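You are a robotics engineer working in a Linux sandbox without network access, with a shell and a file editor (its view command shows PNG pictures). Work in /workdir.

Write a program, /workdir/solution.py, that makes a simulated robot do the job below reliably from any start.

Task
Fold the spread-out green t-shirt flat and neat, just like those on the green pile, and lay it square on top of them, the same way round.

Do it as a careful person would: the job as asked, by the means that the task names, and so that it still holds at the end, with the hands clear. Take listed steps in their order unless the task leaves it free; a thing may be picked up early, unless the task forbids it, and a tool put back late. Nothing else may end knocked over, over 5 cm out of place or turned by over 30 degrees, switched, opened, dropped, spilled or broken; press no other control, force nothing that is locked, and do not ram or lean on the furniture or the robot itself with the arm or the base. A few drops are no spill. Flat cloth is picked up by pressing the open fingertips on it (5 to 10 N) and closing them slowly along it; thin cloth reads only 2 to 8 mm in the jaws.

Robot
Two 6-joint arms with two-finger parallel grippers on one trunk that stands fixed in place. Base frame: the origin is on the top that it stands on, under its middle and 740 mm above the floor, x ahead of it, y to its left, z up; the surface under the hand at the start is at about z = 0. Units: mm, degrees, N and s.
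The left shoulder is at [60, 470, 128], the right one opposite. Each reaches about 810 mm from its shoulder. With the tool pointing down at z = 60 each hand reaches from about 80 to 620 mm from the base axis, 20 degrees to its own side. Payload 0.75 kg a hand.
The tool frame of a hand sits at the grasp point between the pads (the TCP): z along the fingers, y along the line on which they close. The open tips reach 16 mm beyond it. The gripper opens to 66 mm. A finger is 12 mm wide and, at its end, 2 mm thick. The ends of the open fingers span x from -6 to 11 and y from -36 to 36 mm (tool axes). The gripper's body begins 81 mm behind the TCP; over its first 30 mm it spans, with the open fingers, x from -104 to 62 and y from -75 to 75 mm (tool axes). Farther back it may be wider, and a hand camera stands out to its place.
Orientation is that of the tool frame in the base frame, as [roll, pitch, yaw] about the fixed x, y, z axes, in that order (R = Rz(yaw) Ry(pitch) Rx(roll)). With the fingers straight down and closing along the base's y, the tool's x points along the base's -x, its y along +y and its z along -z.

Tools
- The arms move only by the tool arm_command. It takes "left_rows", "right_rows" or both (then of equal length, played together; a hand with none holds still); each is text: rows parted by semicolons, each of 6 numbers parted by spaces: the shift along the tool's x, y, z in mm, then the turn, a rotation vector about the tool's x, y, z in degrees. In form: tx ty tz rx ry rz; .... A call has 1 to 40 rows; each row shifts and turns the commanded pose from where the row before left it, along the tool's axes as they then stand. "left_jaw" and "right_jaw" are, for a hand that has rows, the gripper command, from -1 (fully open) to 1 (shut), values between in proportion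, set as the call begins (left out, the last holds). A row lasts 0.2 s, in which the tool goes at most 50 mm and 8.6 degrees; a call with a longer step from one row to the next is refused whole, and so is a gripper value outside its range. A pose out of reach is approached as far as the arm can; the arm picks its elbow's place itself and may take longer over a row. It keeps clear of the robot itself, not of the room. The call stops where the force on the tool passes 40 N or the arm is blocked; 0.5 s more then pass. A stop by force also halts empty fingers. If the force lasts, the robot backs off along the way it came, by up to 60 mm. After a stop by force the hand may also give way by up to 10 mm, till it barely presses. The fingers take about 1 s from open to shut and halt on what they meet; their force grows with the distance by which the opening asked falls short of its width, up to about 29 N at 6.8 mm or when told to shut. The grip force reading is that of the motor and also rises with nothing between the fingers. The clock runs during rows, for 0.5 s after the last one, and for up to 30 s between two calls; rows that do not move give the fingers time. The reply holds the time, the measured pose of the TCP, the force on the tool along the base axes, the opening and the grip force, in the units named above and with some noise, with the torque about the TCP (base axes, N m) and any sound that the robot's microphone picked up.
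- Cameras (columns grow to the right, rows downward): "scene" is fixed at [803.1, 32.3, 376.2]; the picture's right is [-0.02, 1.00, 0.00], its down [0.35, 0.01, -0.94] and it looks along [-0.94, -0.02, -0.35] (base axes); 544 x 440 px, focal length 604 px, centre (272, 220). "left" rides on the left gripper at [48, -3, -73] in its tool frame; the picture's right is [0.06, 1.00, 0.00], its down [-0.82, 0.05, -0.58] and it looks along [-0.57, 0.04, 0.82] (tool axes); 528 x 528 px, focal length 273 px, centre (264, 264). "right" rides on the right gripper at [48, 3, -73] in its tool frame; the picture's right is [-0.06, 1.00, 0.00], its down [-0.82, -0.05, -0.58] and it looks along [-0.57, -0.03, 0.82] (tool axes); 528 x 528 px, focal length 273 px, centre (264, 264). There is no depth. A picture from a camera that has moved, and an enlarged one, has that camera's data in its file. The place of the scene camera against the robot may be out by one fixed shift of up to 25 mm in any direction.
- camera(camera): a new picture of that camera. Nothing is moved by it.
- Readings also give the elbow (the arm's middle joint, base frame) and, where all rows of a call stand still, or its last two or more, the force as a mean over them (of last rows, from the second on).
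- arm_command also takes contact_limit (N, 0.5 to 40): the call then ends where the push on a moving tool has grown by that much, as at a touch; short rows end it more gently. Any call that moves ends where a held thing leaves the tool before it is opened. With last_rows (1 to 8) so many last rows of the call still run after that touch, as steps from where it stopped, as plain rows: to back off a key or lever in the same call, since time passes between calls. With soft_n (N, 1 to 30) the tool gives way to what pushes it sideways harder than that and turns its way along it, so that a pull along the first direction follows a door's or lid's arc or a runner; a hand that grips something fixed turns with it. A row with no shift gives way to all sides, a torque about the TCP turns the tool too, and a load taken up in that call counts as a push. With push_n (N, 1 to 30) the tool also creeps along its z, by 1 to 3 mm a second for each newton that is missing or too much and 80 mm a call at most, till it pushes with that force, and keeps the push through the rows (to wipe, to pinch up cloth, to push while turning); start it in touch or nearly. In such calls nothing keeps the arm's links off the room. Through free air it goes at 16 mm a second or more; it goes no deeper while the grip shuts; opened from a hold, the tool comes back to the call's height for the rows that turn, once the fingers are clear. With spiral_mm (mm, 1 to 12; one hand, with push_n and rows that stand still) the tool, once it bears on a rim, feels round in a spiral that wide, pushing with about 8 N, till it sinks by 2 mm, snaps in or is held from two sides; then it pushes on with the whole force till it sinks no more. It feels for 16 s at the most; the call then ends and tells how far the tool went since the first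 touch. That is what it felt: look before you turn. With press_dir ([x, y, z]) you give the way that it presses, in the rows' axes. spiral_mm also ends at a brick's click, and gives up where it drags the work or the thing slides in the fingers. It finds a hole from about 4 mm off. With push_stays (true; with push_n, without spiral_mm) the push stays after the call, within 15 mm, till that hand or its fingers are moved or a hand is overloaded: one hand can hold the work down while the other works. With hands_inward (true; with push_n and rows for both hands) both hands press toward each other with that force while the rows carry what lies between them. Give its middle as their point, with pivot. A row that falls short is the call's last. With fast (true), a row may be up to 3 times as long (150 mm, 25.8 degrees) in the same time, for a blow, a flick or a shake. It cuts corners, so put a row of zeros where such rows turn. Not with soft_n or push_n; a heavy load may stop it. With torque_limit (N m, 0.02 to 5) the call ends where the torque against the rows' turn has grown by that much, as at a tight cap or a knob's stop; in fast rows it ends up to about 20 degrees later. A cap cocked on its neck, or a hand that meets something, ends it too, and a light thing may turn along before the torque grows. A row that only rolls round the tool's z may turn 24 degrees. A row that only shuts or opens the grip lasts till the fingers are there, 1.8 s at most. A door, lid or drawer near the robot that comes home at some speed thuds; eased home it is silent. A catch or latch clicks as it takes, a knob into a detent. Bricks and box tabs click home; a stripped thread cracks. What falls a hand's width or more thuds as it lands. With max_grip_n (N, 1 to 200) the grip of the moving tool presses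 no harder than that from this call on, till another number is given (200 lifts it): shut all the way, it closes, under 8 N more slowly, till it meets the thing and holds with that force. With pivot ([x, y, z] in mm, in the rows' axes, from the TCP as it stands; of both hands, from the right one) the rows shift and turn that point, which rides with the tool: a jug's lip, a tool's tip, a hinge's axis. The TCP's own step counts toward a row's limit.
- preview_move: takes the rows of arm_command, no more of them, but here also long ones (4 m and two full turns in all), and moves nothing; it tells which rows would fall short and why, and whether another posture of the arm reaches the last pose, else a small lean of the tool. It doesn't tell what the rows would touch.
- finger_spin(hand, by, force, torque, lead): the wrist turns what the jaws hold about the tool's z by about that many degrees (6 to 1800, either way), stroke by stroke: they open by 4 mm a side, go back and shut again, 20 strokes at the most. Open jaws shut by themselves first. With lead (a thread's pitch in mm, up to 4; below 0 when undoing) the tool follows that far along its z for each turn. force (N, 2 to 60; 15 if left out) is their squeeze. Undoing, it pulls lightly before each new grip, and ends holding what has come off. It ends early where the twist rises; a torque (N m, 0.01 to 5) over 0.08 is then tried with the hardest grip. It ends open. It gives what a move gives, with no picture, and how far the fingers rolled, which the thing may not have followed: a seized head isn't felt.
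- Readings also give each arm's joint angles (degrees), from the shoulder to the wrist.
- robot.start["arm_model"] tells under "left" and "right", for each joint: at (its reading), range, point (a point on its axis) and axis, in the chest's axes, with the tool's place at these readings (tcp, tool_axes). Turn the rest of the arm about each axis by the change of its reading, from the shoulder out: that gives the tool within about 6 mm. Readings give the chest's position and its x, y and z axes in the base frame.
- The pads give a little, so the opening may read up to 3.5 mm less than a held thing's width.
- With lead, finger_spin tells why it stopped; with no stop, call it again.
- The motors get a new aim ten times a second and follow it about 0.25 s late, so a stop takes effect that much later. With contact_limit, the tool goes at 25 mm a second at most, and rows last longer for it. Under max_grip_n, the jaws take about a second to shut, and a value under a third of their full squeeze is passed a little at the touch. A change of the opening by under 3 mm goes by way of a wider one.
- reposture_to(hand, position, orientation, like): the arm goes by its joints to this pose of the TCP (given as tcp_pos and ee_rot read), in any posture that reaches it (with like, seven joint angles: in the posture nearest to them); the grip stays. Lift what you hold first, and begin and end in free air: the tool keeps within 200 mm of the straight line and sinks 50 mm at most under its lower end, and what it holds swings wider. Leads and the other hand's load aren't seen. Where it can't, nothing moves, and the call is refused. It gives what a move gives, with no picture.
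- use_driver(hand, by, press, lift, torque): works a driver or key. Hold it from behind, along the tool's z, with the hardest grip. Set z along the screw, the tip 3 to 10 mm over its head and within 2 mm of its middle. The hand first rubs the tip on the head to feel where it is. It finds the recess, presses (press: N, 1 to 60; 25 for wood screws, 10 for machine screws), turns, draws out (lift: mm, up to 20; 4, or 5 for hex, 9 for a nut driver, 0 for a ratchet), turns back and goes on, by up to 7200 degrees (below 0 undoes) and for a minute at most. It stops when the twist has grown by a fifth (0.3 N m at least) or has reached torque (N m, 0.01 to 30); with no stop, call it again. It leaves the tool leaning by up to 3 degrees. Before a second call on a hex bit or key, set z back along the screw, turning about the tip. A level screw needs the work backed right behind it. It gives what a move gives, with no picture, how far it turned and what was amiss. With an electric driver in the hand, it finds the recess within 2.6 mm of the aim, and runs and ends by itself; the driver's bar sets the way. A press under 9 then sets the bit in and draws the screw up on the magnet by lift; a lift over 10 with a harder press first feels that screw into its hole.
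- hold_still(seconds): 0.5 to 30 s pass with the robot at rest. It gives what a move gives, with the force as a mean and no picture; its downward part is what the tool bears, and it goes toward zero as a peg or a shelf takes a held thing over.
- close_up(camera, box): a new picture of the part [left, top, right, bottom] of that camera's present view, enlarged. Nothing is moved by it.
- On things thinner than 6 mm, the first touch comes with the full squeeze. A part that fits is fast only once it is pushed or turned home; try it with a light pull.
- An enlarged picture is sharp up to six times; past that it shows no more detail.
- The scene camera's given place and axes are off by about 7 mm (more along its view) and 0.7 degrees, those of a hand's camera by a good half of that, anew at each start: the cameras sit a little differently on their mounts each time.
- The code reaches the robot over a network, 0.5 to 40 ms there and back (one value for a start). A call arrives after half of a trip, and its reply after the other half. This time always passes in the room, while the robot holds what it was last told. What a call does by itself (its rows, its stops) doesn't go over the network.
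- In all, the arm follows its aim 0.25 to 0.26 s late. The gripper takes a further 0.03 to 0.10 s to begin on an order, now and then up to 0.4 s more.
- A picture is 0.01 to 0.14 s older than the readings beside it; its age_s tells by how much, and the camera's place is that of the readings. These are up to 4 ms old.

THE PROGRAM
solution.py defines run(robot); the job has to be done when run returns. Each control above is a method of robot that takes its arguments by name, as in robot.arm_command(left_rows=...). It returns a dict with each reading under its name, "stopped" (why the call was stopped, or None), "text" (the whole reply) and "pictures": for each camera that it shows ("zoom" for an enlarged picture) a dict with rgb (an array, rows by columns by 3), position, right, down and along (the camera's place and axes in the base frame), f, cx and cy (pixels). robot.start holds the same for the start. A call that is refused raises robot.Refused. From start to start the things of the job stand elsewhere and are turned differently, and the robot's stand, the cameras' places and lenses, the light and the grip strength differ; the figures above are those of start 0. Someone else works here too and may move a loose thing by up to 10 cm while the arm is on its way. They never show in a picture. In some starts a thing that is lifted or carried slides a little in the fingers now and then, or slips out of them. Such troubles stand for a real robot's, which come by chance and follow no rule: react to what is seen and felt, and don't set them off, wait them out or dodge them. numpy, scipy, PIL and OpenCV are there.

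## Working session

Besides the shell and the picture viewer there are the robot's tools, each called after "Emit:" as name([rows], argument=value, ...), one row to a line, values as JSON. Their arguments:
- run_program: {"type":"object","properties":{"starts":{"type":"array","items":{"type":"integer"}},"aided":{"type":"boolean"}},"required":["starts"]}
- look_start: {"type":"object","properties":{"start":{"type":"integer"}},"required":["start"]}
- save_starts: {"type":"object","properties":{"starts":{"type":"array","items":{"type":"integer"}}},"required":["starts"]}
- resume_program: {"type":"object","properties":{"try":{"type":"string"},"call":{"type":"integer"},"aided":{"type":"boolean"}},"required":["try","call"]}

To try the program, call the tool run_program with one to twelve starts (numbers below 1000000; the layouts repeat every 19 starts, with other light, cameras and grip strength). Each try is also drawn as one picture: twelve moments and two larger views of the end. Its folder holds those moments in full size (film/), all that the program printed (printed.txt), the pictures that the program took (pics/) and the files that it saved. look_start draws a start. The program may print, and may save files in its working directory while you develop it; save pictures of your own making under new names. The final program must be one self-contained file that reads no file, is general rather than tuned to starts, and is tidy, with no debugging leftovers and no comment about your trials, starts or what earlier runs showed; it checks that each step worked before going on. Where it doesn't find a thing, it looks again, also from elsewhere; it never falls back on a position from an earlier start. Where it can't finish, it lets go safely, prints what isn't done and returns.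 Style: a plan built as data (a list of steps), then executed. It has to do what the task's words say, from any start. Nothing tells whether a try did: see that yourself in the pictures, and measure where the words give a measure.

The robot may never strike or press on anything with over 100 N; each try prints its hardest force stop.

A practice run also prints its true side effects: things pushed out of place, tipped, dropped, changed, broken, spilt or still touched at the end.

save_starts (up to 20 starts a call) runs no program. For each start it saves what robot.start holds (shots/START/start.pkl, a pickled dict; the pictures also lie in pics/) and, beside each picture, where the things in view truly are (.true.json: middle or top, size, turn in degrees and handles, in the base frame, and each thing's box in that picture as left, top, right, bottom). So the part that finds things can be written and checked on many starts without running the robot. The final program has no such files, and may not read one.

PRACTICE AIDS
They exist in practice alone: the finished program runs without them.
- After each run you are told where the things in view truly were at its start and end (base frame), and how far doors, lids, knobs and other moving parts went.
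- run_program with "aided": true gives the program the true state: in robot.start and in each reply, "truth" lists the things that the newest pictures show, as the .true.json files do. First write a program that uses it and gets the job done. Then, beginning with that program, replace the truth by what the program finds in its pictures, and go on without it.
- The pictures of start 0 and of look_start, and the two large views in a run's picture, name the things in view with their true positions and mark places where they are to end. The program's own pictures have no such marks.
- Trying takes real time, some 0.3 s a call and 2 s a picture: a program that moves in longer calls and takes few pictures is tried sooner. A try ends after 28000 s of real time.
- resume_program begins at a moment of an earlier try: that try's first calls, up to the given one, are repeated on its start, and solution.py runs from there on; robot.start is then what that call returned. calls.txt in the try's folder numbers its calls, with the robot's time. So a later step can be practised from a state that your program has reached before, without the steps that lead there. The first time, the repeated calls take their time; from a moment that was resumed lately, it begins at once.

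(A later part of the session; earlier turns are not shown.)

```bash
cd /workdir && ls dev && wc -l dev/core.py dev/steps.py && cat dev/core.py
```

```text
build.sh
check.sh
clear.py
core.py
core_v1.py
devlog.py
dry.py
exp.py
fit1.py
fit2.py
lag.py
lib0.py
looks.py
mont.py
ortho.py
overlay.py
path.py
replay.py
search1.py
search2.py
see.py
shots.py
stat.py
steps.py
steps_v2.py
steps_v3.py
steps_v4.py
steps_v5.py
steps_v6.py
steps_v7.py
steps_v8.py
t_print.py
t_top.py
tops.py
views.pkl
views.py
vis.py
  461 dev/core.py
  490 dev/steps.py
  951 total
"""Fold the spread-out t-shirt like those on the pile and lay it on top of them."""
from collections import namedtuple

import cv2
import numpy as np
from scipy.optimize import least_squares
from scipy.spatial import cKDTree
from scipy.spatial.transform import Rotation

HANDS = ("left", "right")
SIDE = {"left": 1.0, "right": -1.0}
UP = np.array([0.0, 0.0, 1.0])
DOWN = np.diag([-1.0, 1.0, -1.0])
TIP = np.array([2.5, 0.0, 16.0])
HAND_BALLS = np.array([(0, 0, -160, 70), (0, 40, -95, 60), (0, -40, -95, 60), (-70, 0, -115, 65), (50, 0, -80, 45),
                       (0, 30, -45, 40), (0, -30, -45, 40), (0, 30, -5, 30), (0, -30, -5, 30)], float)
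JOINTS = [0, 1, 3, 4, 5, 6]
FULL_OPENING = 66.0
CLOTH_Z = 3.0
SAG = 4.0
WRIST_TO_TIP = 216.0
EASY_REACH = 580.0


class Trouble(Exception):
    """A step did not work."""


# ---------------------------------------------------------------- geometry

def turn(vector):
    """Rotation matrix of a rotation vector given in degrees."""
    return cv2.Rodrigues(np.radians(np.asarray(vector, float)))[0]


def turn_of(matrix):
    return Rotation.from_matrix(matrix).as_rotvec(degrees=True)


def unit(vector):
    return np.asarray(vector, float) / np.linalg.norm(vector)


def heading(vector):
    return np.degrees(np.arctan2(vector[1], vector[0]))


def direction(angle):
    return np.array([np.cos(np.radians(angle)), np.sin(np.radians(angle))])


def at(point, z):
    return np.array([point[0], point[1], z], float)


def tool(yaw, lean=(0.0, 0.0)):
    """Fingers down, the camera facing along yaw, then the tips swung out by the vector lean."""
    return turn([lean[1], -lean[0], 0.0]) @ turn(UP * yaw) @ DOWN


def aside(hand):
    return np.array([340.0, SIDE[hand] * 320, 280.0]), tool(-SIDE[hand] * 80)


def blend(a, b, share):
    return a[0] + (b[0] - a[0]) * share, turn(turn_of(b[1] @ a[1].T) * share) @ a[1]


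def edge_distance(points, polygon):
    """Signed distance of points from a closed polygon."""
    side = np.roll(polygon, -1, 0) - polygon
    offset = points[:, None] - polygon
    share = np.clip((offset * side).sum(-1) / (side * side).sum(-1), 0, 1)
    offset = offset - share[..., None] * side
    nearest = (offset * offset).sum(-1).argmin(1)
    offset, side = offset[np.arange(len(points)), nearest], side[nearest]
    return np.hypot(*offset.T) * np.sign(side[:, 0] * offset[:, 1] - side[:, 1] * offset[:, 0])


# ---------------------------------------------------------------- arms

class Arm:
    """Kinematics of one arm, with the errors that the calibration finds."""

    ERROR_SPREAD = np.array([0.6, 0.6, 0.6, 2.5, 2.5, 3.0] + [5.0] * 3 + [2.5] * 3 + [0.3] * 3)

    def __init__(self, start, hand):
        model, chest = start["arm_model"][hand], np.array(start["chest position"])
        self.hand = hand
        self.home = np.array(model["at"])[JOINTS]
        self.limits = np.array(model["range"])[JOINTS]
        self.points = np.array(model["point"])[JOINTS] + chest
        self.axes = np.array([unit(model["axis"][j]) for j in JOINTS])
        self.tcp = np.array(model["tcp"]) + chest
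        self.frame = Rotation.from_matrix(np.array(model["tool_axes"]).T).as_matrix()
        self.shoulder = self.points[1]
        self.errors = np.zeros(15)

    def chain(self, joints):
        """The TCP pose as the motors reckon it, and the joints' points and axes."""
        frame, shift, points, axes = np.eye(3), np.zeros(3), [], []
        for point, axis, angle in zip(self.points, self.axes, joints - self.home):
            points.append(frame @ point + shift)
            axes.append(frame @ axis)
            frame = frame @ turn(axis * angle)
            shift = points[-1] - frame @ point
        return frame @ self.tcp + shift, frame @ self.frame, np.array(points), np.array(axes)

    def solve(self, pose, joints):
        """Joint angles near the given ones for a TCP pose, or None if there are none."""
        for _ in range(40):
            place, frame, points, axes = self.chain(joints)
            miss = np.r_[pose[0] - place, 3.5 * turn_of(pose[1] @ frame.T)]
            if np.linalg.norm(miss) < 0.05:
                return joints
            jacobian = np.c_[np.radians(np.cross(axes, place - points)), 3.5 * axes].T
            step = np.linalg.solve(jacobian.T @ jacobian + 0.01 * np.eye(6), jacobian.T @ miss)
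            joints = joints + step * min(1.0, 20.0 / np.abs(step).max())
        return None

    def tip(self, joints):
        """True pose of the fingertips at these joint readings."""
        place, frame = self.chain(joints + self.errors[:6])[:2]
        return place + self.errors[6:9] + frame @ TIP, frame

    def balls(self, joints):
        """Centres and radii of balls that enclose the forearm and the hand."""
        place, frame, points = self.chain(joints + self.errors[:6])[:3]
        centres = np.vstack([np.linspace(points[2], points[4], 8), place + HAND_BALLS[:, :3] @ frame.T])
        return centres, np.r_[[60.0] * 8, HAND_BALLS[:, 3]]

    def joints_for(self, tip, near, margin=3.0):
        """Joint readings that truly put the fingertips at a pose, or None if out of reach."""
        joints = self.solve((tip[0] - tip[1] @ TIP - self.errors[6:9], tip[1]), near + self.errors[:6])
        if joints is None:
            return None
        joints = joints - self.errors[:6]
        inside = (joints > self.limits[:, 0] + margin) & (joints < self.limits[:, 1] - margin)
        return joints if inside.all() else None


class Hands:
    """Moves the fingertips along true paths in the base frame."""

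    def __init__(self, robot):
        self.robot = robot
        self.reading = robot.start
        self.arms = {hand: Arm(robot.start, hand) for hand in HANDS}
        self.aim = {hand: self.unsagged(hand) for hand in HANDS}

    def unsagged(self, hand):
        """What the arm was last told, judged from where it rests: it sags a little below that."""
        joints = self.joints(hand)
        place, frame = self.arms[hand].chain(joints)[:2]
        if np.linalg.norm(turn_of(frame @ DOWN.T)) < 2.0:
            frame = DOWN
        found = self.arms[hand].solve((place + SAG * UP, frame), joints)
        return joints if found is None else found

    def joints(self, hand):
        frame = Rotation.from_euler("xyz", self.reading[hand + "_ee_rot"], degrees=True).as_matrix()
        coarse = np.array(self.reading[hand + "_joint angles"])[JOINTS]
        fine = self.arms[hand].solve((np.array(self.reading[hand + "_tcp_pos"]), frame), coarse)
        return fine if fine is not None and np.abs(fine - coarse).max() < 1 else coarse

    def tip(self, hand):
        return self.arms[hand].tip(self.joints(hand))

    def aimed_tip(self, hand):
        return self.arms[hand].tip(self.aim[hand])

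    def settle_aim(self, hand):
        """A push leaves the aim as far down as the tool has crept."""
        place, frame = self.aimed_tip(hand)
        joints = self.arms[hand].joints_for((at(place, self.tip(hand)[0][2]), frame), self.aim[hand], 0.0)
        self.aim[hand] = self.joints(hand) if joints is None else joints

    def play(self, tracks, **options):
        """Runs tracks of joint angles, one for each hand and all of one length."""
        count = len(next(iter(tracks.values())))
        for first in range(0, count, 40):
            rows = {}
            for hand, track in tracks.items():
                part = [self.aim[hand]] + list(track[first:first + 40])
                poses = [self.arms[hand].chain(joints)[:2] for joints in part]
                steps = [np.r_[a[1].T @ (b[0] - a[0]), turn_of(a[1].T @ b[1])] for a, b in zip(poses, poses[1:])]
                rows[hand + "_rows"] = ";".join(" ".join(f"{v:.3f}" for v in step) for step in steps)
                self.aim[hand] = part[-1]
            self.reading = self.robot.arm_command(**rows, **options)
            if self.reading["stopped"] or any("out of reach" in key for key in self.reading):
                for hand in tracks:
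                    self.aim[hand] = self.joints(hand)
                raise Trouble(f"a move was cut short ({self.reading['stopped'] or 'out of reach'})")

    def follow(self, paths, speed=150.0, **options):
        """Leads the fingertips through lists of poses, in step with each other."""
        tracks = {hand: [] for hand in paths}
        before = {hand: self.aimed_tip(hand) for hand in paths}
        for poses in zip(*paths.values()):
            after = dict(zip(paths, poses))
            rows = max(max(np.linalg.norm(after[h][0] - before[h][0]) / (0.2 * speed),
                           np.linalg.norm(turn_of(after[h][1] @ before[h][1].T)) / 8.0) for h in paths)
            rows = max(1, int(np.ceil(rows - 0.01)))
            for hand, track in tracks.items():
                for row in range(1, rows + 1):
                    pose = blend(before[hand], after[hand], row / rows)
                    joints = self.arms[hand].joints_for(pose, track[-1] if track else self.aim[hand])
                    if joints is None:
                        raise Trouble(f"the {hand} hand cannot reach {pose[0].round()}")
                    track.append(joints)
            before = after
        self.play(tracks, **options)

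    def posture(self, hand, pose):
        """Joint angles for a pose with the elbow up and the wrist bent down, or None."""
        arm = self.arms[hand]
        swing = -SIDE[hand] * heading(pose[0] - arm.shoulder)
        roll = (swing + SIDE[hand] * heading(-pose[1][:, 0]) + 180) % 360 - 180
        for guess in (roll, roll - 360 * np.sign(roll)):
            joints = arm.joints_for(pose, np.array([swing, 0.0, 90.0, 0.0, 80.0, guess]))
            if joints is not None and joints[4] > 5:
                return joints
        return None

    def travel(self, poses, **options):
        """Takes empty hands to poses by their joints, on the simplest route that keeps them apart."""
        goals = {hand: self.posture(hand, pose) for hand, pose in poses.items()}
        for hand, goal in goals.items():
            if goal is None:
                raise Trouble(f"the {hand} hand cannot reach {poses[hand][0].round()}")
        sides = {hand: self.posture(hand, aside(hand)) for hand in HANDS}
        singly = [{hand: goal} for hand, goal in goals.items()]
        routes = [first + then for first in ([], [sides]) for then in ([goals], singly, singly[::-1])]
        wanted = min(10.0, self.gap(self.aim), self.gap({**self.aim, **goals})) - 1
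        for leg in max(routes, key=lambda route: min(wanted, self.least_gap(route))):
            self.swing(leg, **options)

    def least_gap(self, route):
        joints, gaps = dict(self.aim), []
        for leg in route:
            goals = {**joints, **leg}
            gaps += [self.gap({hand: joints[hand] + share * (goals[hand] - joints[hand]) for hand in HANDS})
                     for share in np.linspace(0, 1, 21)]
            joints = goals
        return min(gaps)

    def gap(self, joints):
        (left, left_radii), (right, right_radii) = (self.arms[hand].balls(joints[hand]) for hand in HANDS)
        return (np.linalg.norm(left[:, None] - right, axis=2) - left_radii[:, None] - right_radii).min()

    def swing(self, goals, **options):
        options = {key: value for key, value in options.items() if key.split("_")[0] in goals}
        for count in range(1, 120):
            tracks = {hand: np.linspace(self.aim[hand], goal, count + 1) for hand, goal in goals.items()}
            if all(self.is_gentle(hand, track) for hand, track in tracks.items()):
                break
        self.play({hand: track[1:] for hand, track in tracks.items()}, **options)

    def is_gentle(self, hand, track):
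        if np.abs(track[1] - track[0]).max() > 12:
            return False
        poses = [self.arms[hand].chain(joints)[:2] for joints in track]
        return all(np.linalg.norm(b[0] - a[0]) < 48 and np.linalg.norm(turn_of(a[1].T @ b[1])) < 8.4
                   for a, b in zip(poses, poses[1:]))

    def stay(self, hands, rows=1, **options):
        self.play({hand: [self.aim[hand]] * rows for hand in hands}, **options)


def jaws(hands, opening):
    return {hand + "_jaw": 1.0 - 2.0 * opening / FULL_OPENING for hand in hands}


# ---------------------------------------------------------------- pictures

FINGER_IN_PICTURE = np.array([[0, 215], [182, 186], [203, 240], [135, 450], [120, 528], [0, 528]]) / 528.0


class View:
    """A picture of a hand camera, sorted into cloth, background and what the robot hides."""

    def __init__(self, hands, hand):
        picture = hands.robot.camera(camera=hand)["pictures"][hand]
        self.arm, self.joints = hands.arms[hand], hands.joints(hand)
        self.rgb, self.focal = picture["rgb"], picture["f"]
        self.middle = np.array([picture["cx"], picture["cy"]])
        place, frame = self.arm.chain(self.joints)[:2]
        axes = Rotation.from_matrix(np.c_[picture["right"], picture["down"], picture["along"]]).as_matrix()
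        self.mount = frame.T @ (picture["position"] - place), frame.T @ axes
        red, green, blue = cv2.split(cv2.GaussianBlur(self.rgb.astype(np.float32), (0, 0), 0.8))
        self.cloth = ((green - red) > 0.11 * (green + red + 20)) & (green > blue)
        self.print = self.enclosed() & (red > 0.62 * green) & (red > 0.8 * np.median(np.r_[green[self.cloth], 255]))
        self.hidden = np.zeros(self.cloth.shape, np.uint8)
        for finger in (FINGER_IN_PICTURE, FINGER_IN_PICTURE * [-1, 1] + [1, 0]):
            cv2.fillPoly(self.hidden, [np.int32(finger * self.cloth.shape[::-1])], 1)
        other = HANDS[hand == "left"]
        self.hide_arm(hands.arms[other], hands.joints(other))

    def outlines(self):
        lines = cv2.findContours(self.cloth.astype(np.uint8), cv2.RETR_EXTERNAL, cv2.CHAIN_APPROX_NONE)[0]
        return [line[:, 0] for line in lines if cv2.contourArea(line) > 600]

    def enclosed(self):
        """All that lies well within the outlines of the cloth."""
        filled = cv2.fillPoly(np.zeros(self.cloth.shape, np.uint8), self.outlines(), 1)
        return cv2.erode(filled, np.ones((9, 9), np.uint8)) > 0

    def hide_points(self, points):
        pixels, depth = self.project(points)
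        if (depth > 20).sum() > 2:
            cv2.fillConvexPoly(self.hidden, cv2.convexHull(np.int32(np.clip(pixels[depth > 20], -9e3, 9e3))), 1)

    def hide_arm(self, arm, joints):
        for centre, radius in zip(*arm.balls(joints)):
            pixel, depth = self.project(centre)
            if depth > radius and np.abs(pixel).max() < 2000:
                cv2.circle(self.hidden, tuple(int(v) for v in pixel), int(1.2 * self.focal * radius / depth), 1, -1)

    def camera(self, errors=None):
        errors = self.arm.errors if errors is None else errors
        place, frame = self.arm.chain(self.joints + errors[:6])[:2]
        return place + errors[6:9] + frame @ (self.mount[0] + errors[9:12]), frame @ turn(errors[12:]) @ self.mount[1]

    def project(self, points):
        place, axes = self.camera()
        local = (points - place) @ axes
        return self.middle + self.focal * local[..., :2] / np.maximum(local[..., 2:], 1.0), local[..., 2]

    def on_plane(self, pixels, z, errors=None):
        place, axes = self.camera(errors)
        rays = np.c_[(pixels - self.middle) / self.focal, np.ones(len(pixels))] @ axes.T
        return place[:2] + rays[:, :2] * ((z - place[2]) / np.minimum(rays[:, 2:], -1e-3))

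    def sample(self, image, points, outside=0):
        pixels, depth = self.project(points)
        pixels[depth < 20] = -9
        pixels = np.clip(pixels - 0.5, -9, 9999).astype(np.float32)
        return cv2.remap(np.float32(image), pixels[..., 0], pixels[..., 1], cv2.INTER_LINEAR, borderValue=outside)

    def edge_pixels(self):
        """Pixels on the outer edge of the cloth that nothing hides."""
        pixels = np.vstack(self.outlines() + [np.zeros((0, 2), int)])
        blocked = cv2.dilate(self.hidden, np.ones((5, 5), np.uint8), borderValue=1)
        return pixels[blocked[pixels[:, 1], pixels[:, 0]] == 0] + 0.5


class TopView:
    """Several views merged on a level plane; rows run along x and columns along y."""

    CORNER = np.array([-80.0, -500.0])
    SIZE = np.array([780.0, 1300.0])

    def __init__(self, views, z=CLOTH_Z, cell=2.0, agreement=0.5):
        self.cell = cell
        cells = np.stack(np.indices((self.SIZE / cell).astype(int)), -1)
        points = np.dstack([self.place(cells), np.full(cells.shape[:2], z)])
        votes, weight = 0.0, 0.0
        for view in views:
            offset = points - view.camera()[0]
            sharpness = (offset[..., 2] ** 2 / (offset * offset).sum(-1)) ** 3
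            share = (view.sample(view.hidden, points, 1) == 0) * sharpness
            votes = votes + share * view.sample(view.cloth, points)
            weight = weight + share
        self.seen = weight > 0.004
        self.cloth = self.seen & (votes > agreement * weight)

    def place(self, cells):
        return self.CORNER + np.asarray(cells) * self.cell

    def cells(self, places):
        return (np.asarray(places) - self.CORNER) / self.cell

    def erase(self, polygon, margin):
        """Takes away the cloth within a polygon and a margin round it."""
        corners, mask = [np.int32(self.cells(polygon)[:, ::-1].round())], self.cloth.astype(np.uint8)
        self.cloth = cv2.polylines(cv2.fillPoly(mask, corners, 0), corners, True, 0, int(2 * margin / self.cell)) > 0

    def patches(self, least_area=8000.0):
        """Outlines of the pieces of cloth, the largest first."""
        mask = cv2.morphologyEx(self.cloth.astype(np.uint8), cv2.MORPH_OPEN, np.ones((3, 3), np.uint8))
        lines = cv2.findContours(mask, cv2.RETR_EXTERNAL, cv2.CHAIN_APPROX_NONE)[0]
        lines = sorted(lines, key=cv2.contourArea, reverse=True)
        return [self.place(line[:, 0, ::-1]) for line in lines if cv2.contourArea(line) * self.cell ** 2 > least_area]


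# ---------------------------------------------------------------- the shirt

class Frame:
    """A place and heading on the table: u runs along the heading, v to its left."""

    def __init__(self, origin, angle):
        self.origin, self.angle = np.array(origin, float), angle
        self.axes = np.array([direction(angle), direction(angle + 90)])

    def world(self, local):
        return self.origin + np.asarray(local, float) @ self.axes

    def local(self, world):
        return (np.asarray(world)[..., :2] - self.origin) @ self.axes.T


# Half the outline of a common t-shirt in units of its length, from the hem's middle round to the neck's.
TEE = np.array([[0, 0], [0, 0.37], [0.59, 0.37], [0.55, 0.46], [0.76, 0.57], [0.85, 0.42], [0.90, 0.33],
                [0.975, 0.145], [1.0, 0.12], [0.975, 0.075], [0.965, 0]])
HEM_CORNER, ARMPIT, CUFF_LOW, CUFF_TOP, SHOULDER, NECK_PEAK = 1, 2, 3, 4, 6, 8


def whole(half):
    return np.vstack([half, half[-2:0:-1] * [1, -1]])


def find_tee(views, halves):
    """The frame and half outline, out of those offered, that best cover the cloth."""
    top = TopView(views, cell=10.0)
    evidence = np.float32(np.where(top.cloth, 1.0, -1.0) * top.seen)
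    best = (-np.inf, None, None)
    for half in halves:
        centre = np.array([half[:, 0].max() / 2, 0.0])
        for angle in range(-180, 180, 6):
            corners = Frame((0, 0), angle).world(whole(half) - centre) / top.cell + 40
            stencil = cv2.fillPoly(np.zeros((81, 81), np.float32), [np.int32(corners[:, ::-1] * 16)], 1.0, shift=4)
            _, score, _, cell = cv2.minMaxLoc(cv2.filter2D(evidence, -1, stencil, borderType=cv2.BORDER_CONSTANT))
            score /= stencil.sum() ** 0.5
            if score > best[0]:
                best = score, Frame(top.place(cell[::-1]) - centre[0] * direction(angle), angle), half
    return best[1:]


def calibrate(arms, views):
    """Fits the errors of both arms together with the spread shirt's frame and outline."""
    frame, guess = find_tee(views, [TEE * length for length in (380, 415, 450, 490, 530)])
    edges = []
    for view in views:
        pixels = view.edge_pixels()
        pixels = pixels[np.abs(edge_distance(frame.local(view.on_plane(pixels, CLOTH_Z)), whole(guess))) < 70]
        edges.append(pixels[::max(1, len(pixels) // 70)])

    def unpack(x):
        errors = dict(zip(HANDS, x[:30].reshape(2, 15) * Arm.ERROR_SPREAD))
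        half = guess * (1 + 0.05 * x[33]) + 5.0 * x[34:].reshape(-1, 2) * (guess != 0)
        return errors, Frame(frame.origin + 30 * x[30:32], frame.angle + 5 * x[32]), half

    def misses(x):
        errors, shirt, half = unpack(x)
        points = [view.on_plane(pixels, CLOTH_Z, errors[view.arm.hand]) for view, pixels in zip(views, edges)]
        return edge_distance(shirt.local(np.vstack(points)), whole(half))

    x = np.zeros(34 + guess.size)
    for spread in (20.0, 8.0, 3.0, 1.5):
        def cost(x):
            miss = misses(x) / spread
            return np.r_[0.6 * np.sign(miss) * np.sqrt(np.log1p(miss * miss)), x]
        x = least_squares(cost, x, method="lm", max_nfev=10 * len(x), xtol=1e-3, ftol=1e-3).x
    errors, shirt, half = unpack(x)
    for hand in HANDS:
        arms[hand].errors = errors[hand]
    fits = [np.median(np.abs(part)) if len(part) else np.inf
            for part in np.split(misses(x), np.cumsum([len(pixels) for pixels in edges])[:-1])]
    return shirt, half, np.array(fits)
```

```bash
cd /workdir && cat dev/steps.py
```

```text
def fit_outline(points, polygon, frame, turning=True):
    """The frame near the given one in which the points lie best on the polygon."""
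    def moved(x):
        return Frame(frame.origin + x[:2], frame.angle + 0.3 * x[2] * turning)

    def misses(x):
        return np.r_[edge_distance(moved(x - 100).local(points), polygon), 0.01 * (x - 100)]

    x = np.full(3, 100.0)
    for spread in (25.0, 5.0):
        x = least_squares(misses, x, loss="cauchy", f_scale=spread).x
    return moved(x - 100)


def extreme(points, way):
    return points[np.argmax(points @ np.asarray(way, float))]


def edge_at(points, through, way):
    """The last of the outline's points on the line that runs through a point in a way."""
    way = unit(way)
    near = points[np.abs((points - through) @ [-way[1], way[0]]) < 2.5]
    if not len(near):
        raise Trouble("the cloth does not lie where it should")
    return extreme(near, way)


# ---------------------------------------------------------------- looking

# Fingertip place, yaw and lean of the left hand for looking; the right hand mirrors them.
SURVEY = [((200, 350, 170), -140, (25, -30)),
          ((460, 320, 210), -120, (15, 0)),
          ((450, 330, 190), -90, (-20, -40)),
          ((190, 210, 180), -90, (35, 10)),
          ((190, 340, 190), -20, (-30, -25)),
          ((190, 340, 380), -10, (0, -25))]
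OVERVIEW = [((400, 165, 350), -175, (33, 0)), ((230, 165, 350), -175, (33, 0))]


def look_pose(hand, place, yaw, lean):
    side = SIDE[hand]
    return np.array(place) * [1, side, 1], tool(side * yaw, np.array(lean) * [1, side])


def look_from(hands, stations):
    views = []
    for station in stations:
        hands.travel({hand: look_pose(hand, *station) for hand in HANDS}, **jaws(HANDS, FULL_OPENING))
        views += [View(hands, hand) for hand in HANDS]
    return views


def look_down_on(hands, place):
    """Views of the left hand: one at a slant, then straight down on both sides of a place."""
    side = 1 if place[1] > 300 else -1
    hands.travel({"left": (at(place - [0, side * 215], 190), tool(side * 90)), "right": aside("right")}, **jaws(HANDS, FULL_OPENING))
    views = [View(hands, "left")]
    for yaw in (side * 90.0, -side * 90.0):
        poses = [(at(place - 110 * direction(yaw), z), tool(yaw, -35 * direction(yaw))) for z in range(370, 200, -20)]
        poses = [pose for pose in poses if hands.posture("left", pose) is not None]
        if not poses:
            raise Trouble("the pile is out of reach")
        hands.travel({"left": poses[0]}, **jaws(["left"], FULL_OPENING))
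        views.append(View(hands, "left"))
    return views


def find_print(views, near):
    """The height at which the views agree on the print of a shirt, and the print's points."""
    grid = near + (np.stack(np.indices((160, 160)), -1) - 80) * 1.5
    masks = [cv2.GaussianBlur(np.float32(view.print), (0, 0), 1.0) for view in views]

    def seen_at(z):
        points = np.dstack([grid, np.full(grid.shape[:2], z)])
        return np.array([view.sample(mask, points) for view, mask in zip(views, masks)])

    def agreement(z):
        seen = seen_at(z)
        return seen.min(0).sum() / (seen.max(0).sum() + 1)

    height = max(np.arange(16.0, 150.0), key=agreement)
    points = grid[seen_at(height).min(0) > 0.3]
    if len(points) < 80:
        raise Trouble("no folded shirt shows its print there")
    return height, points


class Pile:
    """The top of the pile: u runs from its middle toward the fold, away from the collar."""

    def __init__(self, views, near):
        self.top, self.print = find_print(views, near)
        mark = self.print.mean(0)
        patches = TopView(views[1:], self.top - 8, 1.5, agreement=0.9).patches()
        patches = [line for line in patches if cv2.pointPolygonTest(np.float32(line), tuple(mark), False) > 0]
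        if not patches:
            raise Trouble("the pile's outline is not clear")
        middle, _, angle = cv2.minAreaRect(np.float32(patches[0]))
        angle = max(angle + np.arange(-360, 360, 90), key=lambda a: direction(a) @ (mark - middle))
        self.frame = Frame(middle, (angle + 180) % 360 - 180)
        self.length, self.width = np.ptp(self.frame.local(patches[0]), axis=0)
        if not (150 < self.length < 300 and 130 < self.width < 260):
            raise Trouble("what was taken for the pile is not the size of a folded shirt")

    def box(self, margin):
        corners = np.array([[1, 1], [1, -1], [-1, -1], [-1, 1]]) * (np.array([self.length, self.width]) / 2 + margin)
        return np.array([at(corner, z) for corner in self.frame.world(corners) for z in (0, self.top)])


# ---------------------------------------------------------------- handling cloth

# A pinch across the cloth's edge: the inner finger lands a bite inside it, the outer one on the table.
Grip = namedtuple("Grip", "edge inward yaw opening bite lean z tilt", defaults=(0.0, CLOTH_Z, 0.0))
PRESS = 7.0
MAST_CLEARANCE = 95.0
EMPTY = 0.7


def reaching(hands, hand, place, yaw, lean=(0.0, 0.0), level=False):
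    """The tool pose at a place, leaning out no more than the arm needs to reach it.

    With level, the lean keeps both fingertips at one height."""
    shoulder = hands.arms[hand].shoulder
    outward = unit((place - shoulder)[:2])
    if level and abs(direction(yaw) @ outward) > 0.5:
        outward = direction(yaw) * np.sign(direction(yaw) @ outward)
    for extra in np.arange(0.0, 80.0, 0.5):
        frame = tool(yaw, np.asarray(lean) + extra * outward)
        if np.linalg.norm(place - WRIST_TO_TIP * frame[:, 2] - shoulder) < EASY_REACH:
            return np.asarray(place, float), frame
    raise Trouble(f"the {hand} hand cannot reach {np.round(place)}")


def move(hands, *stages, **options):
    """Leads the hands through stages, each of which gives a pose for every moving hand."""
    hands.follow({hand: [stage[hand] for stage in stages] for hand in stages[0]}, **options)


def grip_pose(hands, hand, grip, height):
    place = at(grip.edge + grip.inward * (grip.bite - grip.opening / 2), grip.z + height)
    return reaching(hands, hand, place, grip.yaw, grip.lean * direction(grip.yaw) + grip.tilt * grip.inward, level=height < 40)


def sighted(view, grip, outline):
    """The grip moved onto the edge that a close view shows, if the cloth still lies as it did."""
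    points = view.on_plane(view.edge_pixels(), grip.z)
    points = points[np.linalg.norm(points - grip.edge, axis=1) < 100]
    across = (points - grip.edge) @ grip.inward
    beside = (points - grip.edge) @ [-grip.inward[1], grip.inward[0]]
    close = across[(np.abs(beside) < 6) & (np.abs(across) < 20)]
    miss = np.median(cKDTree(outline).query(points[np.abs(across) < 60])[0]) if len(close) else np.inf
    note(None, f"sighted {view.arm.hand} n {len(points)} miss {miss:.1f} shift {np.median(close) if len(close) else 99:.1f}")
    if miss > 25:
        raise Trouble("the shirt has been moved")
    return grip._replace(edge=grip.edge + np.median(close) * grip.inward)


def pinch(job, grips):
    """Pinches the cloth's edge at the grips; gives the points of the cloth that the fingertips hold."""
    hands = job.hands
    hands.travel({hand: grip_pose(hands, hand, grips[hand], 70) if hand in grips else aside(hand) for hand in HANDS},
                 **jaws(HANDS, FULL_OPENING))
    grips = {hand: sighted(job.view(hand), grip, job.outline) for hand, grip in grips.items()}
    above = {hand: grip_pose(hands, hand, grip, 26) for hand, grip in grips.items()}
    openings = {key: value for hand, grip in grips.items() for key, value in jaws([hand], grip.opening).items()}
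    move(hands, above, speed=100.0, **openings)
    close = {}
    for hand, grip in grips.items():
        place, frame = grip_pose(hands, hand, grip, 9)
        shortfall = np.clip(above[hand][0] - hands.tip(hand)[0], -10, [10, 10, 4])
        close[hand] = place + shortfall - 8 * frame[:, 2] * [1, 1, 0], frame
    move(hands, close, speed=60.0)
    note(hands, "hover")
    held = {}
    for hand, grip in grips.items():
        press = dict(push_n=PRESS, press_dir=[float(-z) for z in hands.tip(hand)[1][2]])
        for _ in range(5):
            hands.stay([hand], 6, **press)
            note(hands, "pressed")
            if hands.reading[hand + "_contact_force"][2] > PRESS:
                break
        held[hand] = hands.tip(hand)[0][:2] + grip.inward * grip.opening / 2
        hands.stay([hand], 2, **press, **jaws([hand], 0))
        note(hands, "shut")
        hands.settle_aim(hand)
    check_held(hands, grips)
    return held


def check_held(hands, holding):
    for hand in holding:
        if hands.reading[hand + "_width"] < EMPTY:
            raise Trouble(f"the {hand} hand holds no cloth")


def carry(hands, *stages, **options):
    move(hands, *stages, **options)
    check_held(hands, stages[0])


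def let_go(hands, holding, opening, away, lean_kept=1.0):
    """Opens the jaws a little, draws them off the cloth's edge and lifts them."""
    hands.stay(holding, 1, **jaws(holding, opening))
    stages = [{}, {}]
    for hand in holding:
        place, frame = hands.aimed_tip(hand)
        lean = lean_of(frame)
        yaw = heading(-(turn([-lean[1], lean[0], 0.0]) @ frame)[:, 0])
        for stage, height, share in zip(stages, (22, 80), (1.0, lean_kept)):
            stage[hand] = reaching(hands, hand, place + at(away, height), yaw, share * lean)
    move(hands, *stages)


# Share of the way and of the height along which an edge is laid over.
ARC = [(0.06, 0.25), (0.28, 0.75), (0.5, 1.0), (0.72, 0.8), (0.94, 0.3), (1.0, 0.0)]
Lay = namedtuple("Lay", "end height yaw lean swing", defaults=(0.0, 0.0))


def lean_of(frame):
    return np.degrees(np.arccos(min(1.0, -frame[2, 2]))) * frame[:2, 2] / max(np.hypot(*frame[:2, 2]), 1e-6)


def fold_over(hands, grips, lays, low, tilt=0.0):
    """Takes the pinched edge over in an arc to where it is to lie and lets it go."""
    starts = {hand: hands.tip(hand)[0][:2] for hand in grips}
    leans = {hand: lean_of(hands.aimed_tip(hand)[1]) @ direction(grips[hand].yaw) for hand in grips}

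    def pose(hand, share, lift):
        grip, lay = grips[hand], lays[hand]
        place = starts[hand] + share * (lay.end - starts[hand])
        place[0] += lay.swing * np.interp(share, (0.28, 0.72, 0.94, 1.0), (0, 1, 0.8, 0))
        yaw = grip.yaw + share * (lay.yaw - grip.yaw)
        lean = (leans[hand] + share * (lay.lean - leans[hand])) * direction(yaw) + (share * tilt, 0)
        lean[0] = min(lean[0], (place[0] - MAST_CLEARANCE) / 3.7)
        return reaching(hands, hand, at(place, CLOTH_Z + low * share + lift * lay.height), yaw, lean)

    stages = [{hand: pose(hand, *point) for hand in grips} for point in ARC]
    carry(hands, *stages[:2], speed=110.0)
    carry(hands, *stages[2:], speed=110.0)
    note(hands, "down")
    let_go(hands, grips, 24, 8 * unit(sum(lays[hand].end - starts[hand] for hand in grips)))


# ---------------------------------------------------------------- the job

NECK_X = 74.0
PILE_GAP = 70.0
FAR_REACH = 722.0


class Job:
    """What is known of the shirt and the pile.

    Once the shirt lies face down, its frame has the origin at the collar and u running to the hem."""

    def __init__(self, hands):
        self.hands = hands
        self.frame = self.half = self.outline = self.pile = None

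    @property
    def length(self):
        return self.half[NECK_PEAK, 0]

    @property
    def face_down_outline(self):
        return whole(self.half) * [-1, 1] + [self.length, 0]

    def points(self):
        return self.frame.local(self.outline)

    def way(self, angle):
        return direction(self.frame.angle + angle)

    def view(self, hand):
        view = View(self.hands, hand)
        view.hide_points(self.pile.box(10))
        return view

    def look(self, name, z=CLOTH_Z):
        """Finds the outline of the shirt on the table."""
        views = look_from(self.hands, OVERVIEW)
        for view in views:
            view.hide_points(self.pile.box(10))
        patches = TopView(views, z, 1.5).patches()
        note(self.hands, "LOOK " + name)
        if not patches:
            raise Trouble("the shirt is not to be seen")
        self.outline = patches[0]

    def find_pile(self, near):
        self.pile = Pile(look_down_on(self.hands, near), near)
        note(None, f"pile {self.pile.frame.origin} {self.pile.frame.angle:.1f} {self.pile.length:.0f} {self.pile.width:.0f} {self.pile.top}")


def survey(job):
    views = look_from(job.hands, SURVEY)
    job.frame, job.half, fits = calibrate(job.hands.arms, views)
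    note(job.hands, f"fits {fits}")
    if np.sort(fits)[-2] > 3.0:
        raise Trouble("the views of the shirt do not agree")
    corners = job.frame.world(whole(job.half))
    job.outline = np.vstack([np.linspace(a, b, 200) for a, b in zip(corners, np.roll(corners, -1, 0))])
    top = TopView(views, 30.0, 4.0, agreement=0.7)
    top.erase(corners, 30.0)
    patches = top.patches()
    if not patches:
        raise Trouble("the pile is not to be seen")
    job.find_pile(np.array(cv2.minAreaRect(np.float32(patches[0]))[0]))


def turn_over(job):
    """Hangs the shirt from its shoulders and lays it face down with the collar toward the robot."""
    hands, shirt = job.hands, job.frame
    top_edge = job.half[CUFF_TOP:NECK_PEAK][::-1]
    v = job.half[HEM_CORNER, 1] + T['v']
    u = np.interp(v, top_edge[:, 1], top_edge[:, 0])
    grips = {hand: Grip(shirt.world([u, SIDE[hand] * v]), job.way(180 + SIDE[hand] * 12),
                        shirt.angle - SIDE[hand] * 78, 40, 27) for hand in HANDS}
    held = pinch(job, grips)
    span = np.linalg.norm(held["left"] - held["right"]) / 2
    middle = min(0.0, job.pile.box(0)[:, 1].min() - PILE_GAP - job.half[HEM_CORNER, 1])
    start = (held["left"] + held["right"]) / 2
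    end = NECK_X + job.length - u

    def stage(x, z, lean, share=1.0, taut=T['taut']):
        line = Frame((x, start[1] + share * (middle - start[1])), (1 - share) * shirt.angle)
        return {hand: reaching(hands, hand, at(line.world([0, SIDE[hand] * (span + taut)]), z),
                               line.angle - SIDE[hand] * 90, (lean, 0)) for hand in HANDS}

    carry(hands, stage(start[0] + 10, 50, 0, 0.0, 0.0))
    carry(hands, stage(start[0], 200, 25, 0.4), stage(start[0] + 20, 330, 50), stage(end + u + 30, u + 25, 72))
    note(hands, "up")
    carry(hands, stage(end + u / 2 + 50, u / 2 + 20, 45), stage(end + 60, 50, 25), stage(end + 5, 30, 25))
    move(hands, stage(end, 12, 25, taut=T['slack']), speed=80.0)
    let_go(hands, HANDS, 30, (-8, 0))
    job.frame = Frame((NECK_X, middle), 0.0)
    job.look("flipped")
    find_face_down(job)


def find_face_down(job):
    """Sets the frame on the middle line of the face-down shirt."""
    points = job.outline[::3]
    body = fit_outline(points, job.face_down_outline, job.frame)
    local = body.local(points)
    collar = fit_outline(points[(local[:, 0] < 90) & (np.abs(local[:, 1]) < 150)], job.face_down_outline, body, False)
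    hem = fit_outline(points[local[:, 0] > job.length - 120], job.face_down_outline, body, False)
    job.frame = Frame(collar.origin, heading(hem.world([job.length - 60, 0]) - collar.origin))
    miss = np.abs(edge_distance(local, job.face_down_outline))
    note(None, f"face down {job.frame.origin} {job.frame.angle:.1f} body {body.origin} size {np.ptp(job.points(), axis=0)} miss {np.percentile(miss, [50, 80, 95])}")


def fold_side(job, hand):
    """Folds a side with its sleeve onto the back: the near hand takes the hem, the other one the sleeve."""
    hands, frame, points = job.hands, job.frame, job.points()
    side, other = SIDE[hand], HANDS[hand == "left"]
    line = job.pile.width / 2
    hem = edge_at(points, extreme(points, (1, side)) - [18, 0], (0, side))
    for v in np.arange(min(T['vs'], (side * points[:, 1]).max() - 18), line, -3.0):
        sleeve = edge_at(points, (0, side * v), (-1, 0))
        if np.linalg.norm(frame.world(sleeve) - hands.arms[other].shoulder[:2]) < FAR_REACH:
            break
    grips = {hand: Grip(frame.world(hem), job.way(-side * 90), frame.angle, 36, 23),
             other: Grip(frame.world(sleeve), job.way(-side * 18), frame.angle + side * 72, 38, 25)}
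    held = {key: frame.local(point) for key, point in pinch(job, grips).items()}
    lays = {}
    for key, allow, twist, lean, swing in ((hand, T['allow'], 0, 0, 0), (other, T['allow2'], T['twist'], T['lean'], T['swing'])):
        u, v = held[key] * [1, side]
        lays[key] = Lay(frame.world([u, side * (2 * line + allow - v)]), T['arc'] * (v - line), grips[key].yaw - side * twist, lean, swing)
    note(None, f"held {held} lays {[frame.local(lay.end) for lay in lays.values()]}")
    fold_over(hands, grips, lays, 16)
    job.look("side0" if hand == "left" else "side1", 6.0)
    unmoved = points[::6]
    rest = job.outline[side * frame.local(job.outline)[:, 1] < -20][::3]
    job.frame = fit_outline(rest, unmoved, frame)
    points = job.points()
    note(None, f"slid {frame.local(job.frame.origin)} {job.frame.angle - frame.angle:.1f} edges {[[round(s * edge_at(points, (u, 0), (0, s))[1]) for u in range(40, 425, 54)] for s in (1, -1)]}")


def fold_hem(job):
    """Folds the lower half up onto the back."""
    hands, frame, points = job.hands, job.frame, job.points()
    corners = {hand: extreme(points, (1, SIDE[hand])) for hand in HANDS}
    edges = {hand: edge_at(points, corner - [0, SIDE[hand] * 15], (1, 0)) for hand, corner in corners.items()}
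    gap = edges["left"][1] - edges["right"][1]
    lean = 26 + 0.35 * max(0.0, 154 - gap)
    grips = {hand: Grip(frame.world(edges[hand]), job.way(180 + SIDE[hand] * 25), frame.angle - SIDE[hand] * 65,
                        42, 27, lean, 6.0) for hand in HANDS}
    held = {hand: frame.local(point) for hand, point in pinch(job, grips).items()}
    span = max((held["left"][1] - held["right"][1]) / 2 + T['spread'], 70)
    strip = points[points[:, 0] < job.pile.length]
    middle = np.mean([edge_at(strip, (u, 0), (0, side))[1] for u in (60, 100, 140, 180) for side in (1, -1)])
    u = 2 * job.pile.length + T['hem'] - np.mean([point[0] for point in held.values()])
    lays = {hand: Lay(frame.world([u, middle + SIDE[hand] * span]), 200, grips[hand].yaw, lean)
            for hand in HANDS}
    fold_over(hands, grips, lays, 26, 14)
    job.look("bundle", 12.0)
    points = job.points()
    note(None, f"bundle u {points[:, 0].min():.0f} {points[:, 0].max():.0f} edges {[[round(s * edge_at(points, (u, 0), (0, s))[1]) for u in range(40, 205, 20)] for s in (1, -1)]}")


def fold_middle(job):
    """The middle of the edge at the far end of the frame."""
    points = job.points()
    end = points[:, 0].max()
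    return np.mean([edge_at(points, (end - back, 0), (0, side))[1] for back in (30, 50, 70) for side in (1, -1)])


def hang_and_turn(job, target, over, level=0.0):
    """Hangs the folded shirt from the ends of its fold and lays it print up with the fold's middle at the target."""
    hands, frame, points, middle = job.hands, job.frame, job.points(), fold_middle(job)
    length = np.ptp(points[:, 0])
    facing = 90 if over else -90
    grips = {hand: Grip(frame.world(edge_at(points, (0, middle + SIDE[hand] * T['span']), (1, 0))), job.way(180), frame.angle + facing,
                        T['open1'], T['bite1'], 22.0 if SIDE[hand] * facing < 0 else -10.0, 12.0) for hand in HANDS}
    pinch(job, grips)
    tips = [hands.tip(hand)[0][:2] for hand in HANDS]
    span = np.linalg.norm(tips[0] - tips[1]) / 2
    start = Frame(np.mean(tips, 0), frame.angle)
    twist = (target.angle + 180 * over - frame.angle + 180) % 360 - 180

    def stage(place, share, z, lean=0.0, taut=T['taut2']):
        line = Frame(place, frame.angle + share * twist)
        return {hand: reaching(hands, hand, at(line.world([0, SIDE[hand] * (span + taut)]), z), line.angle + facing,
                               grip.lean * direction(line.angle + facing) - lean * target.axes[0]) for hand, grip in grips.items()}

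    high = length + 30
    lifted, above = start.world([-80, 0]), target.world([T['touch'] - length - 0.4 * level, 0])
    carry(hands, stage(start.origin, 0, 45, taut=0), stage(start.world([-50, 0]), 0, 150), stage(lifted, 0, high), speed=130.0)
    carry(hands, stage((lifted + above) / 2, 0.5, high + level), stage(above, 1, high + level),
          stage(target.world([T['touch'] + 25 - length - 0.4 * level, 0]), 1, level + length - 30), stage(target.world([-40, 0]), 1, level + 60, T['lean1']),
          stage(target.world([-15, 0]), 1, level + 26, T['lean1']), speed=110.0)
    note(hands, "down")
    let_go(hands, HANDS, 44, 20 * target.axes[0], 0.8)
    job.frame = Frame(target.world([-length, 0]), target.angle)


def turn_print_up(job):
    hang_and_turn(job, Frame((258, 45), 90), True)
    job.look("turned", 14.0)


def slide_pile(job, goal):
    """Pushes the pile sideways by its lowest shirt until its middle is at the goal."""
    hands, pile, hand = job.hands, job.pile, "left"
    side = np.sign(goal.origin[1] - pile.frame.origin[1])

    def stage(frame, gap, z):
        way = side * frame.axes[1]
        return {hand: reaching(hands, hand, at(frame.origin - way * (pile.width / 2 + gap), z), heading(way), 27 * way)}

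    hands.travel(stage(pile.frame, 40, 130), **jaws([hand], FULL_OPENING))
    move(hands, stage(pile.frame, 35, 30), speed=100.0)
    z = 10 + np.clip(30 - hands.tip(hand)[0][2], 0, 12)
    move(hands, stage(pile.frame, 30, z), speed=60.0)
    note(hands, "beside")
    move(hands, stage(pile.frame, 5, z), stage(goal, 5, z), speed=60.0)
    note(hands, "pushed")
    move(hands, stage(goal, 35, z + 10), stage(goal, 45, 150))
    job.find_pile(goal.origin)


def draw_pile_in(job):
    job.find_pile(job.pile.frame.origin)
    job.home = job.pile.frame
    slide_pile(job, Frame((job.home.origin[0], T['in']), job.home.angle))


def lay_on_pile(job):
    pile = job.pile
    hang_and_turn(job, Frame(pile.frame.world([pile.length / 2, 0]), pile.frame.angle), False, pile.top)
    job.find_pile(pile.frame.origin)
    note(job.hands, "LOOK laid")
    note(None, f"END height {job.pile.top - pile.top} print shift {pile.frame.local(job.pile.print).mean(0) - pile.frame.local(pile.print).mean(0)}")


def put_pile_back(job):
    slide_pile(job, job.home)
    note(job.hands, "LOOK end")


PLAN = [("find the shirt and the pile", survey),
        ("turn the shirt face down", turn_over),
        ("fold the left side in", lambda job: fold_side(job, "left")),
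        ("fold the right side in", lambda job: fold_side(job, "right")),
        ("fold the hem up", fold_hem),
        ("turn the folded shirt print up", turn_print_up),
        ("draw the pile in", draw_pile_in),
        ("lay the shirt on the pile", lay_on_pile),
        ("put the pile back", put_pile_back)]
```

```bash
cd /workdir && cat dev/exp.py dev/devlog.py dev/check.sh dev/build.sh; cat dev/clear.py
```

```text
T = {**dict(v=29, taut=8, slack=-3, vs=228, twist=130, allow=16, allow2=28, arc=0.92, lean=32, swing=35, spread=4, hem=42,
         span=73, open1=56, bite1=38, taut2=3, lean1=15, touch=10), 'in': 190}
RESUME = ('018', 5)
def variant(start):
    return {}


import os, re, time, pickle, traceback
np.set_printoptions(linewidth=200, suppress=True, precision=1)
START = int(os.getcwd().split('start')[-1].split('_')[0]) if 'start' in os.getcwd() else -1
SPY = None
def freeze(o):
    if type(o).__name__ in ('Frame', 'Pile'): return ('OBJ', type(o).__name__, {k: freeze(v) for k, v in vars(o).items()})
    return o
def thaw(o):
    if isinstance(o, tuple) and len(o) == 3 and isinstance(o[0], str) and o[0] == 'OBJ':
        x = object.__new__(globals()[o[1]]); vars(x).update({k: thaw(v) for k, v in o[2].items()}); return x
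    return o
class Spy:
    def __init__(s, robot):
        s.r = robot; s.start = robot.start; s.Refused = robot.Refused; s.log = []; s.hands = None; s.n = 0; s.t0 = time.time(); s.states = {}; s.state = None
        if robot.start.get('t', 0) > 0:
            L = pickle.load(open(f'/workdir/runs/{RESUME[0]}_start{START}/log.pkl', 'rb')); s.start = L['start']; s.state = L['states'][RESUME[1]]
            s.n = s.state['n']; s.log = L['log'][:s.n]
    def __getattr__(s, name):
        def call(**kw):
            r = getattr(s.r, name)(**kw); s.n += 1
            s.log.append((name, kw, dict(r), {h: q.copy() for h, q in s.hands.aim.items()} if s.hands else None))
            return r
        return call
    def save(s, **extra):
        pickle.dump(dict(start=dict(s.start), log=s.log, states=s.states, **extra), open('log.pkl', 'wb'))
def note(hands, text):
    line = f"[{SPY.n}] {text} "
    if hands:
        r = hands.reading; line += f"t={r['t']}"
        for h in HANDS:
            if hands.tip(h)[0][2] < 250 or 'up' in text: line += f" | {h[0]} {hands.tip(h)[0]} aim {hands.aimed_tip(h)[0]} Fz {r[h+'_contact_force'][2]} w {r[h+'_width']}"
    if 'LOOK' in text:
        for t in SPY.log[-1][2].get('truth') or []:
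            if 'own_corners' in t: line += f" TRUE top {t['top_z']} mid {t['centre']} neck {t['neck']} own {t['own_corners']} corners {t['corners']}".replace('.0', '')
    with open('notes.txt', 'a') as f: f.write(' '.join(line.split()).replace('[ ', '[') + ' \n')
def scene(hands, name):
    rgb = hands.robot.camera(camera='scene')['pictures']['scene']['rgb']; cv2.imwrite('s_' + name + '.png', rgb[..., ::-1])
def shot(hands, name, hand='right'):
    rgb = hands.robot.camera(camera=hand)['pictures'][hand]['rgb']; cv2.imwrite('s_' + name + '.png', rgb[..., ::-1])
def run(robot):
    global SPY
    SPY = Spy(robot); hands = SPY.hands = Hands(SPY); job = Job(hands); first = 0
    T.update(variant(START)); note(None, f'T {variant(START)}')
    if SPY.state:
        s = SPY.state; first = RESUME[1]; hands.aim = s['aim']; hands.reading = s['reading']; vars(job).update({k: thaw(v) for k, v in s['job'].items()})
        for h in HANDS: hands.arms[h].errors = s['errors'][h]
    try:
        for k, (name, step) in list(enumerate(PLAN))[first:]:
            SPY.states[k] = dict(n=SPY.n, aim=dict(hands.aim), reading=dict(hands.reading), errors={h: hands.arms[h].errors for h in HANDS},
                                 job={k: freeze(v) for k, v in vars(job).items() if k != 'hands'})
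            note(None, f'STEP {k}'); step(job)
    except Trouble as e: print('TROUBLE', name, e); note(hands, f'TROUBLE {e}')
    except Exception: print(traceback.format_exc()[-400:])
    finally: SPY.save(errors={h: hands.arms[h].errors for h in HANDS})
sh /workdir/dev/build.sh; cd /workdir; python3 dev/dry.py "$@" | tee /tmp/o; for d in $(grep -o '/tmp/tmp[^ ]*' /tmp/o); do python3 dev/clear.py $d | sed 's/.*103: //'; done
cd /workdir/dev; cat core.py steps.py devlog.py exp.py > ../solution.py
"""clear.py DIR : least distances from the pole and between the arms, per call."""
import sys; sys.path.insert(0,'/workdir/dev')
from replay import *
L=pickle.load(open(sys.argv[1]+'/log.pkl','rb'))
class R: start=L['start']
H=Hands(R()); out=[]
for i,(name,kw,rep,am) in enumerate(L['log']):
    if name!='arm_command': continue
    B={}
    for h in HANDS:
        p,R_=H.arms[h].chain(am[h])[:2]; q=am[h]; B[h]=[]
        rows=[np.array([float(v) for v in x.split()]) for x in kw[h+'_rows'].split(';')] if h+'_rows' in kw else [np.zeros(6)]*max(len(kw.get(k+'_rows','').split(';')) for k in HANDS)
        for r in rows[::-1]:
            q=H.arms[h].solve((p,R_),q); P=H.arms[h].chain(q)[2]
            pts=[(x,40) for x in np.linspace(P[2],P[4],8)]+[(p+R_@[0,0,-160],40)]+[(p+R_@[x,y,-95],15) for x in (-90,0,48) for y in (-60,0,60)]+[(p+R_@[0,y,0],8) for y in (-25,25)]
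            B[h].append(np.array([np.r_[a,b] for a,b in pts])); R_=R_@turn(r[3:]).T; p=p-R_@r[:3]
        B[h]=np.array(B[h])
    pole=min((np.hypot(B[h][...,0],B[h][...,1])-B[h][...,3]).min() for h in HANDS)
    a,b=B['left'][:,:,None],B['right'][:,None]; arms=(np.linalg.norm(a[...,:3]-b[...,:3],axis=-1)-a[...,3]-b[...,3]).min()
    if pole<70 or arms<50: out.append(f'{i+1}: pole {pole:.0f} arms {arms:.0f}')
print('; '.join(out))
```

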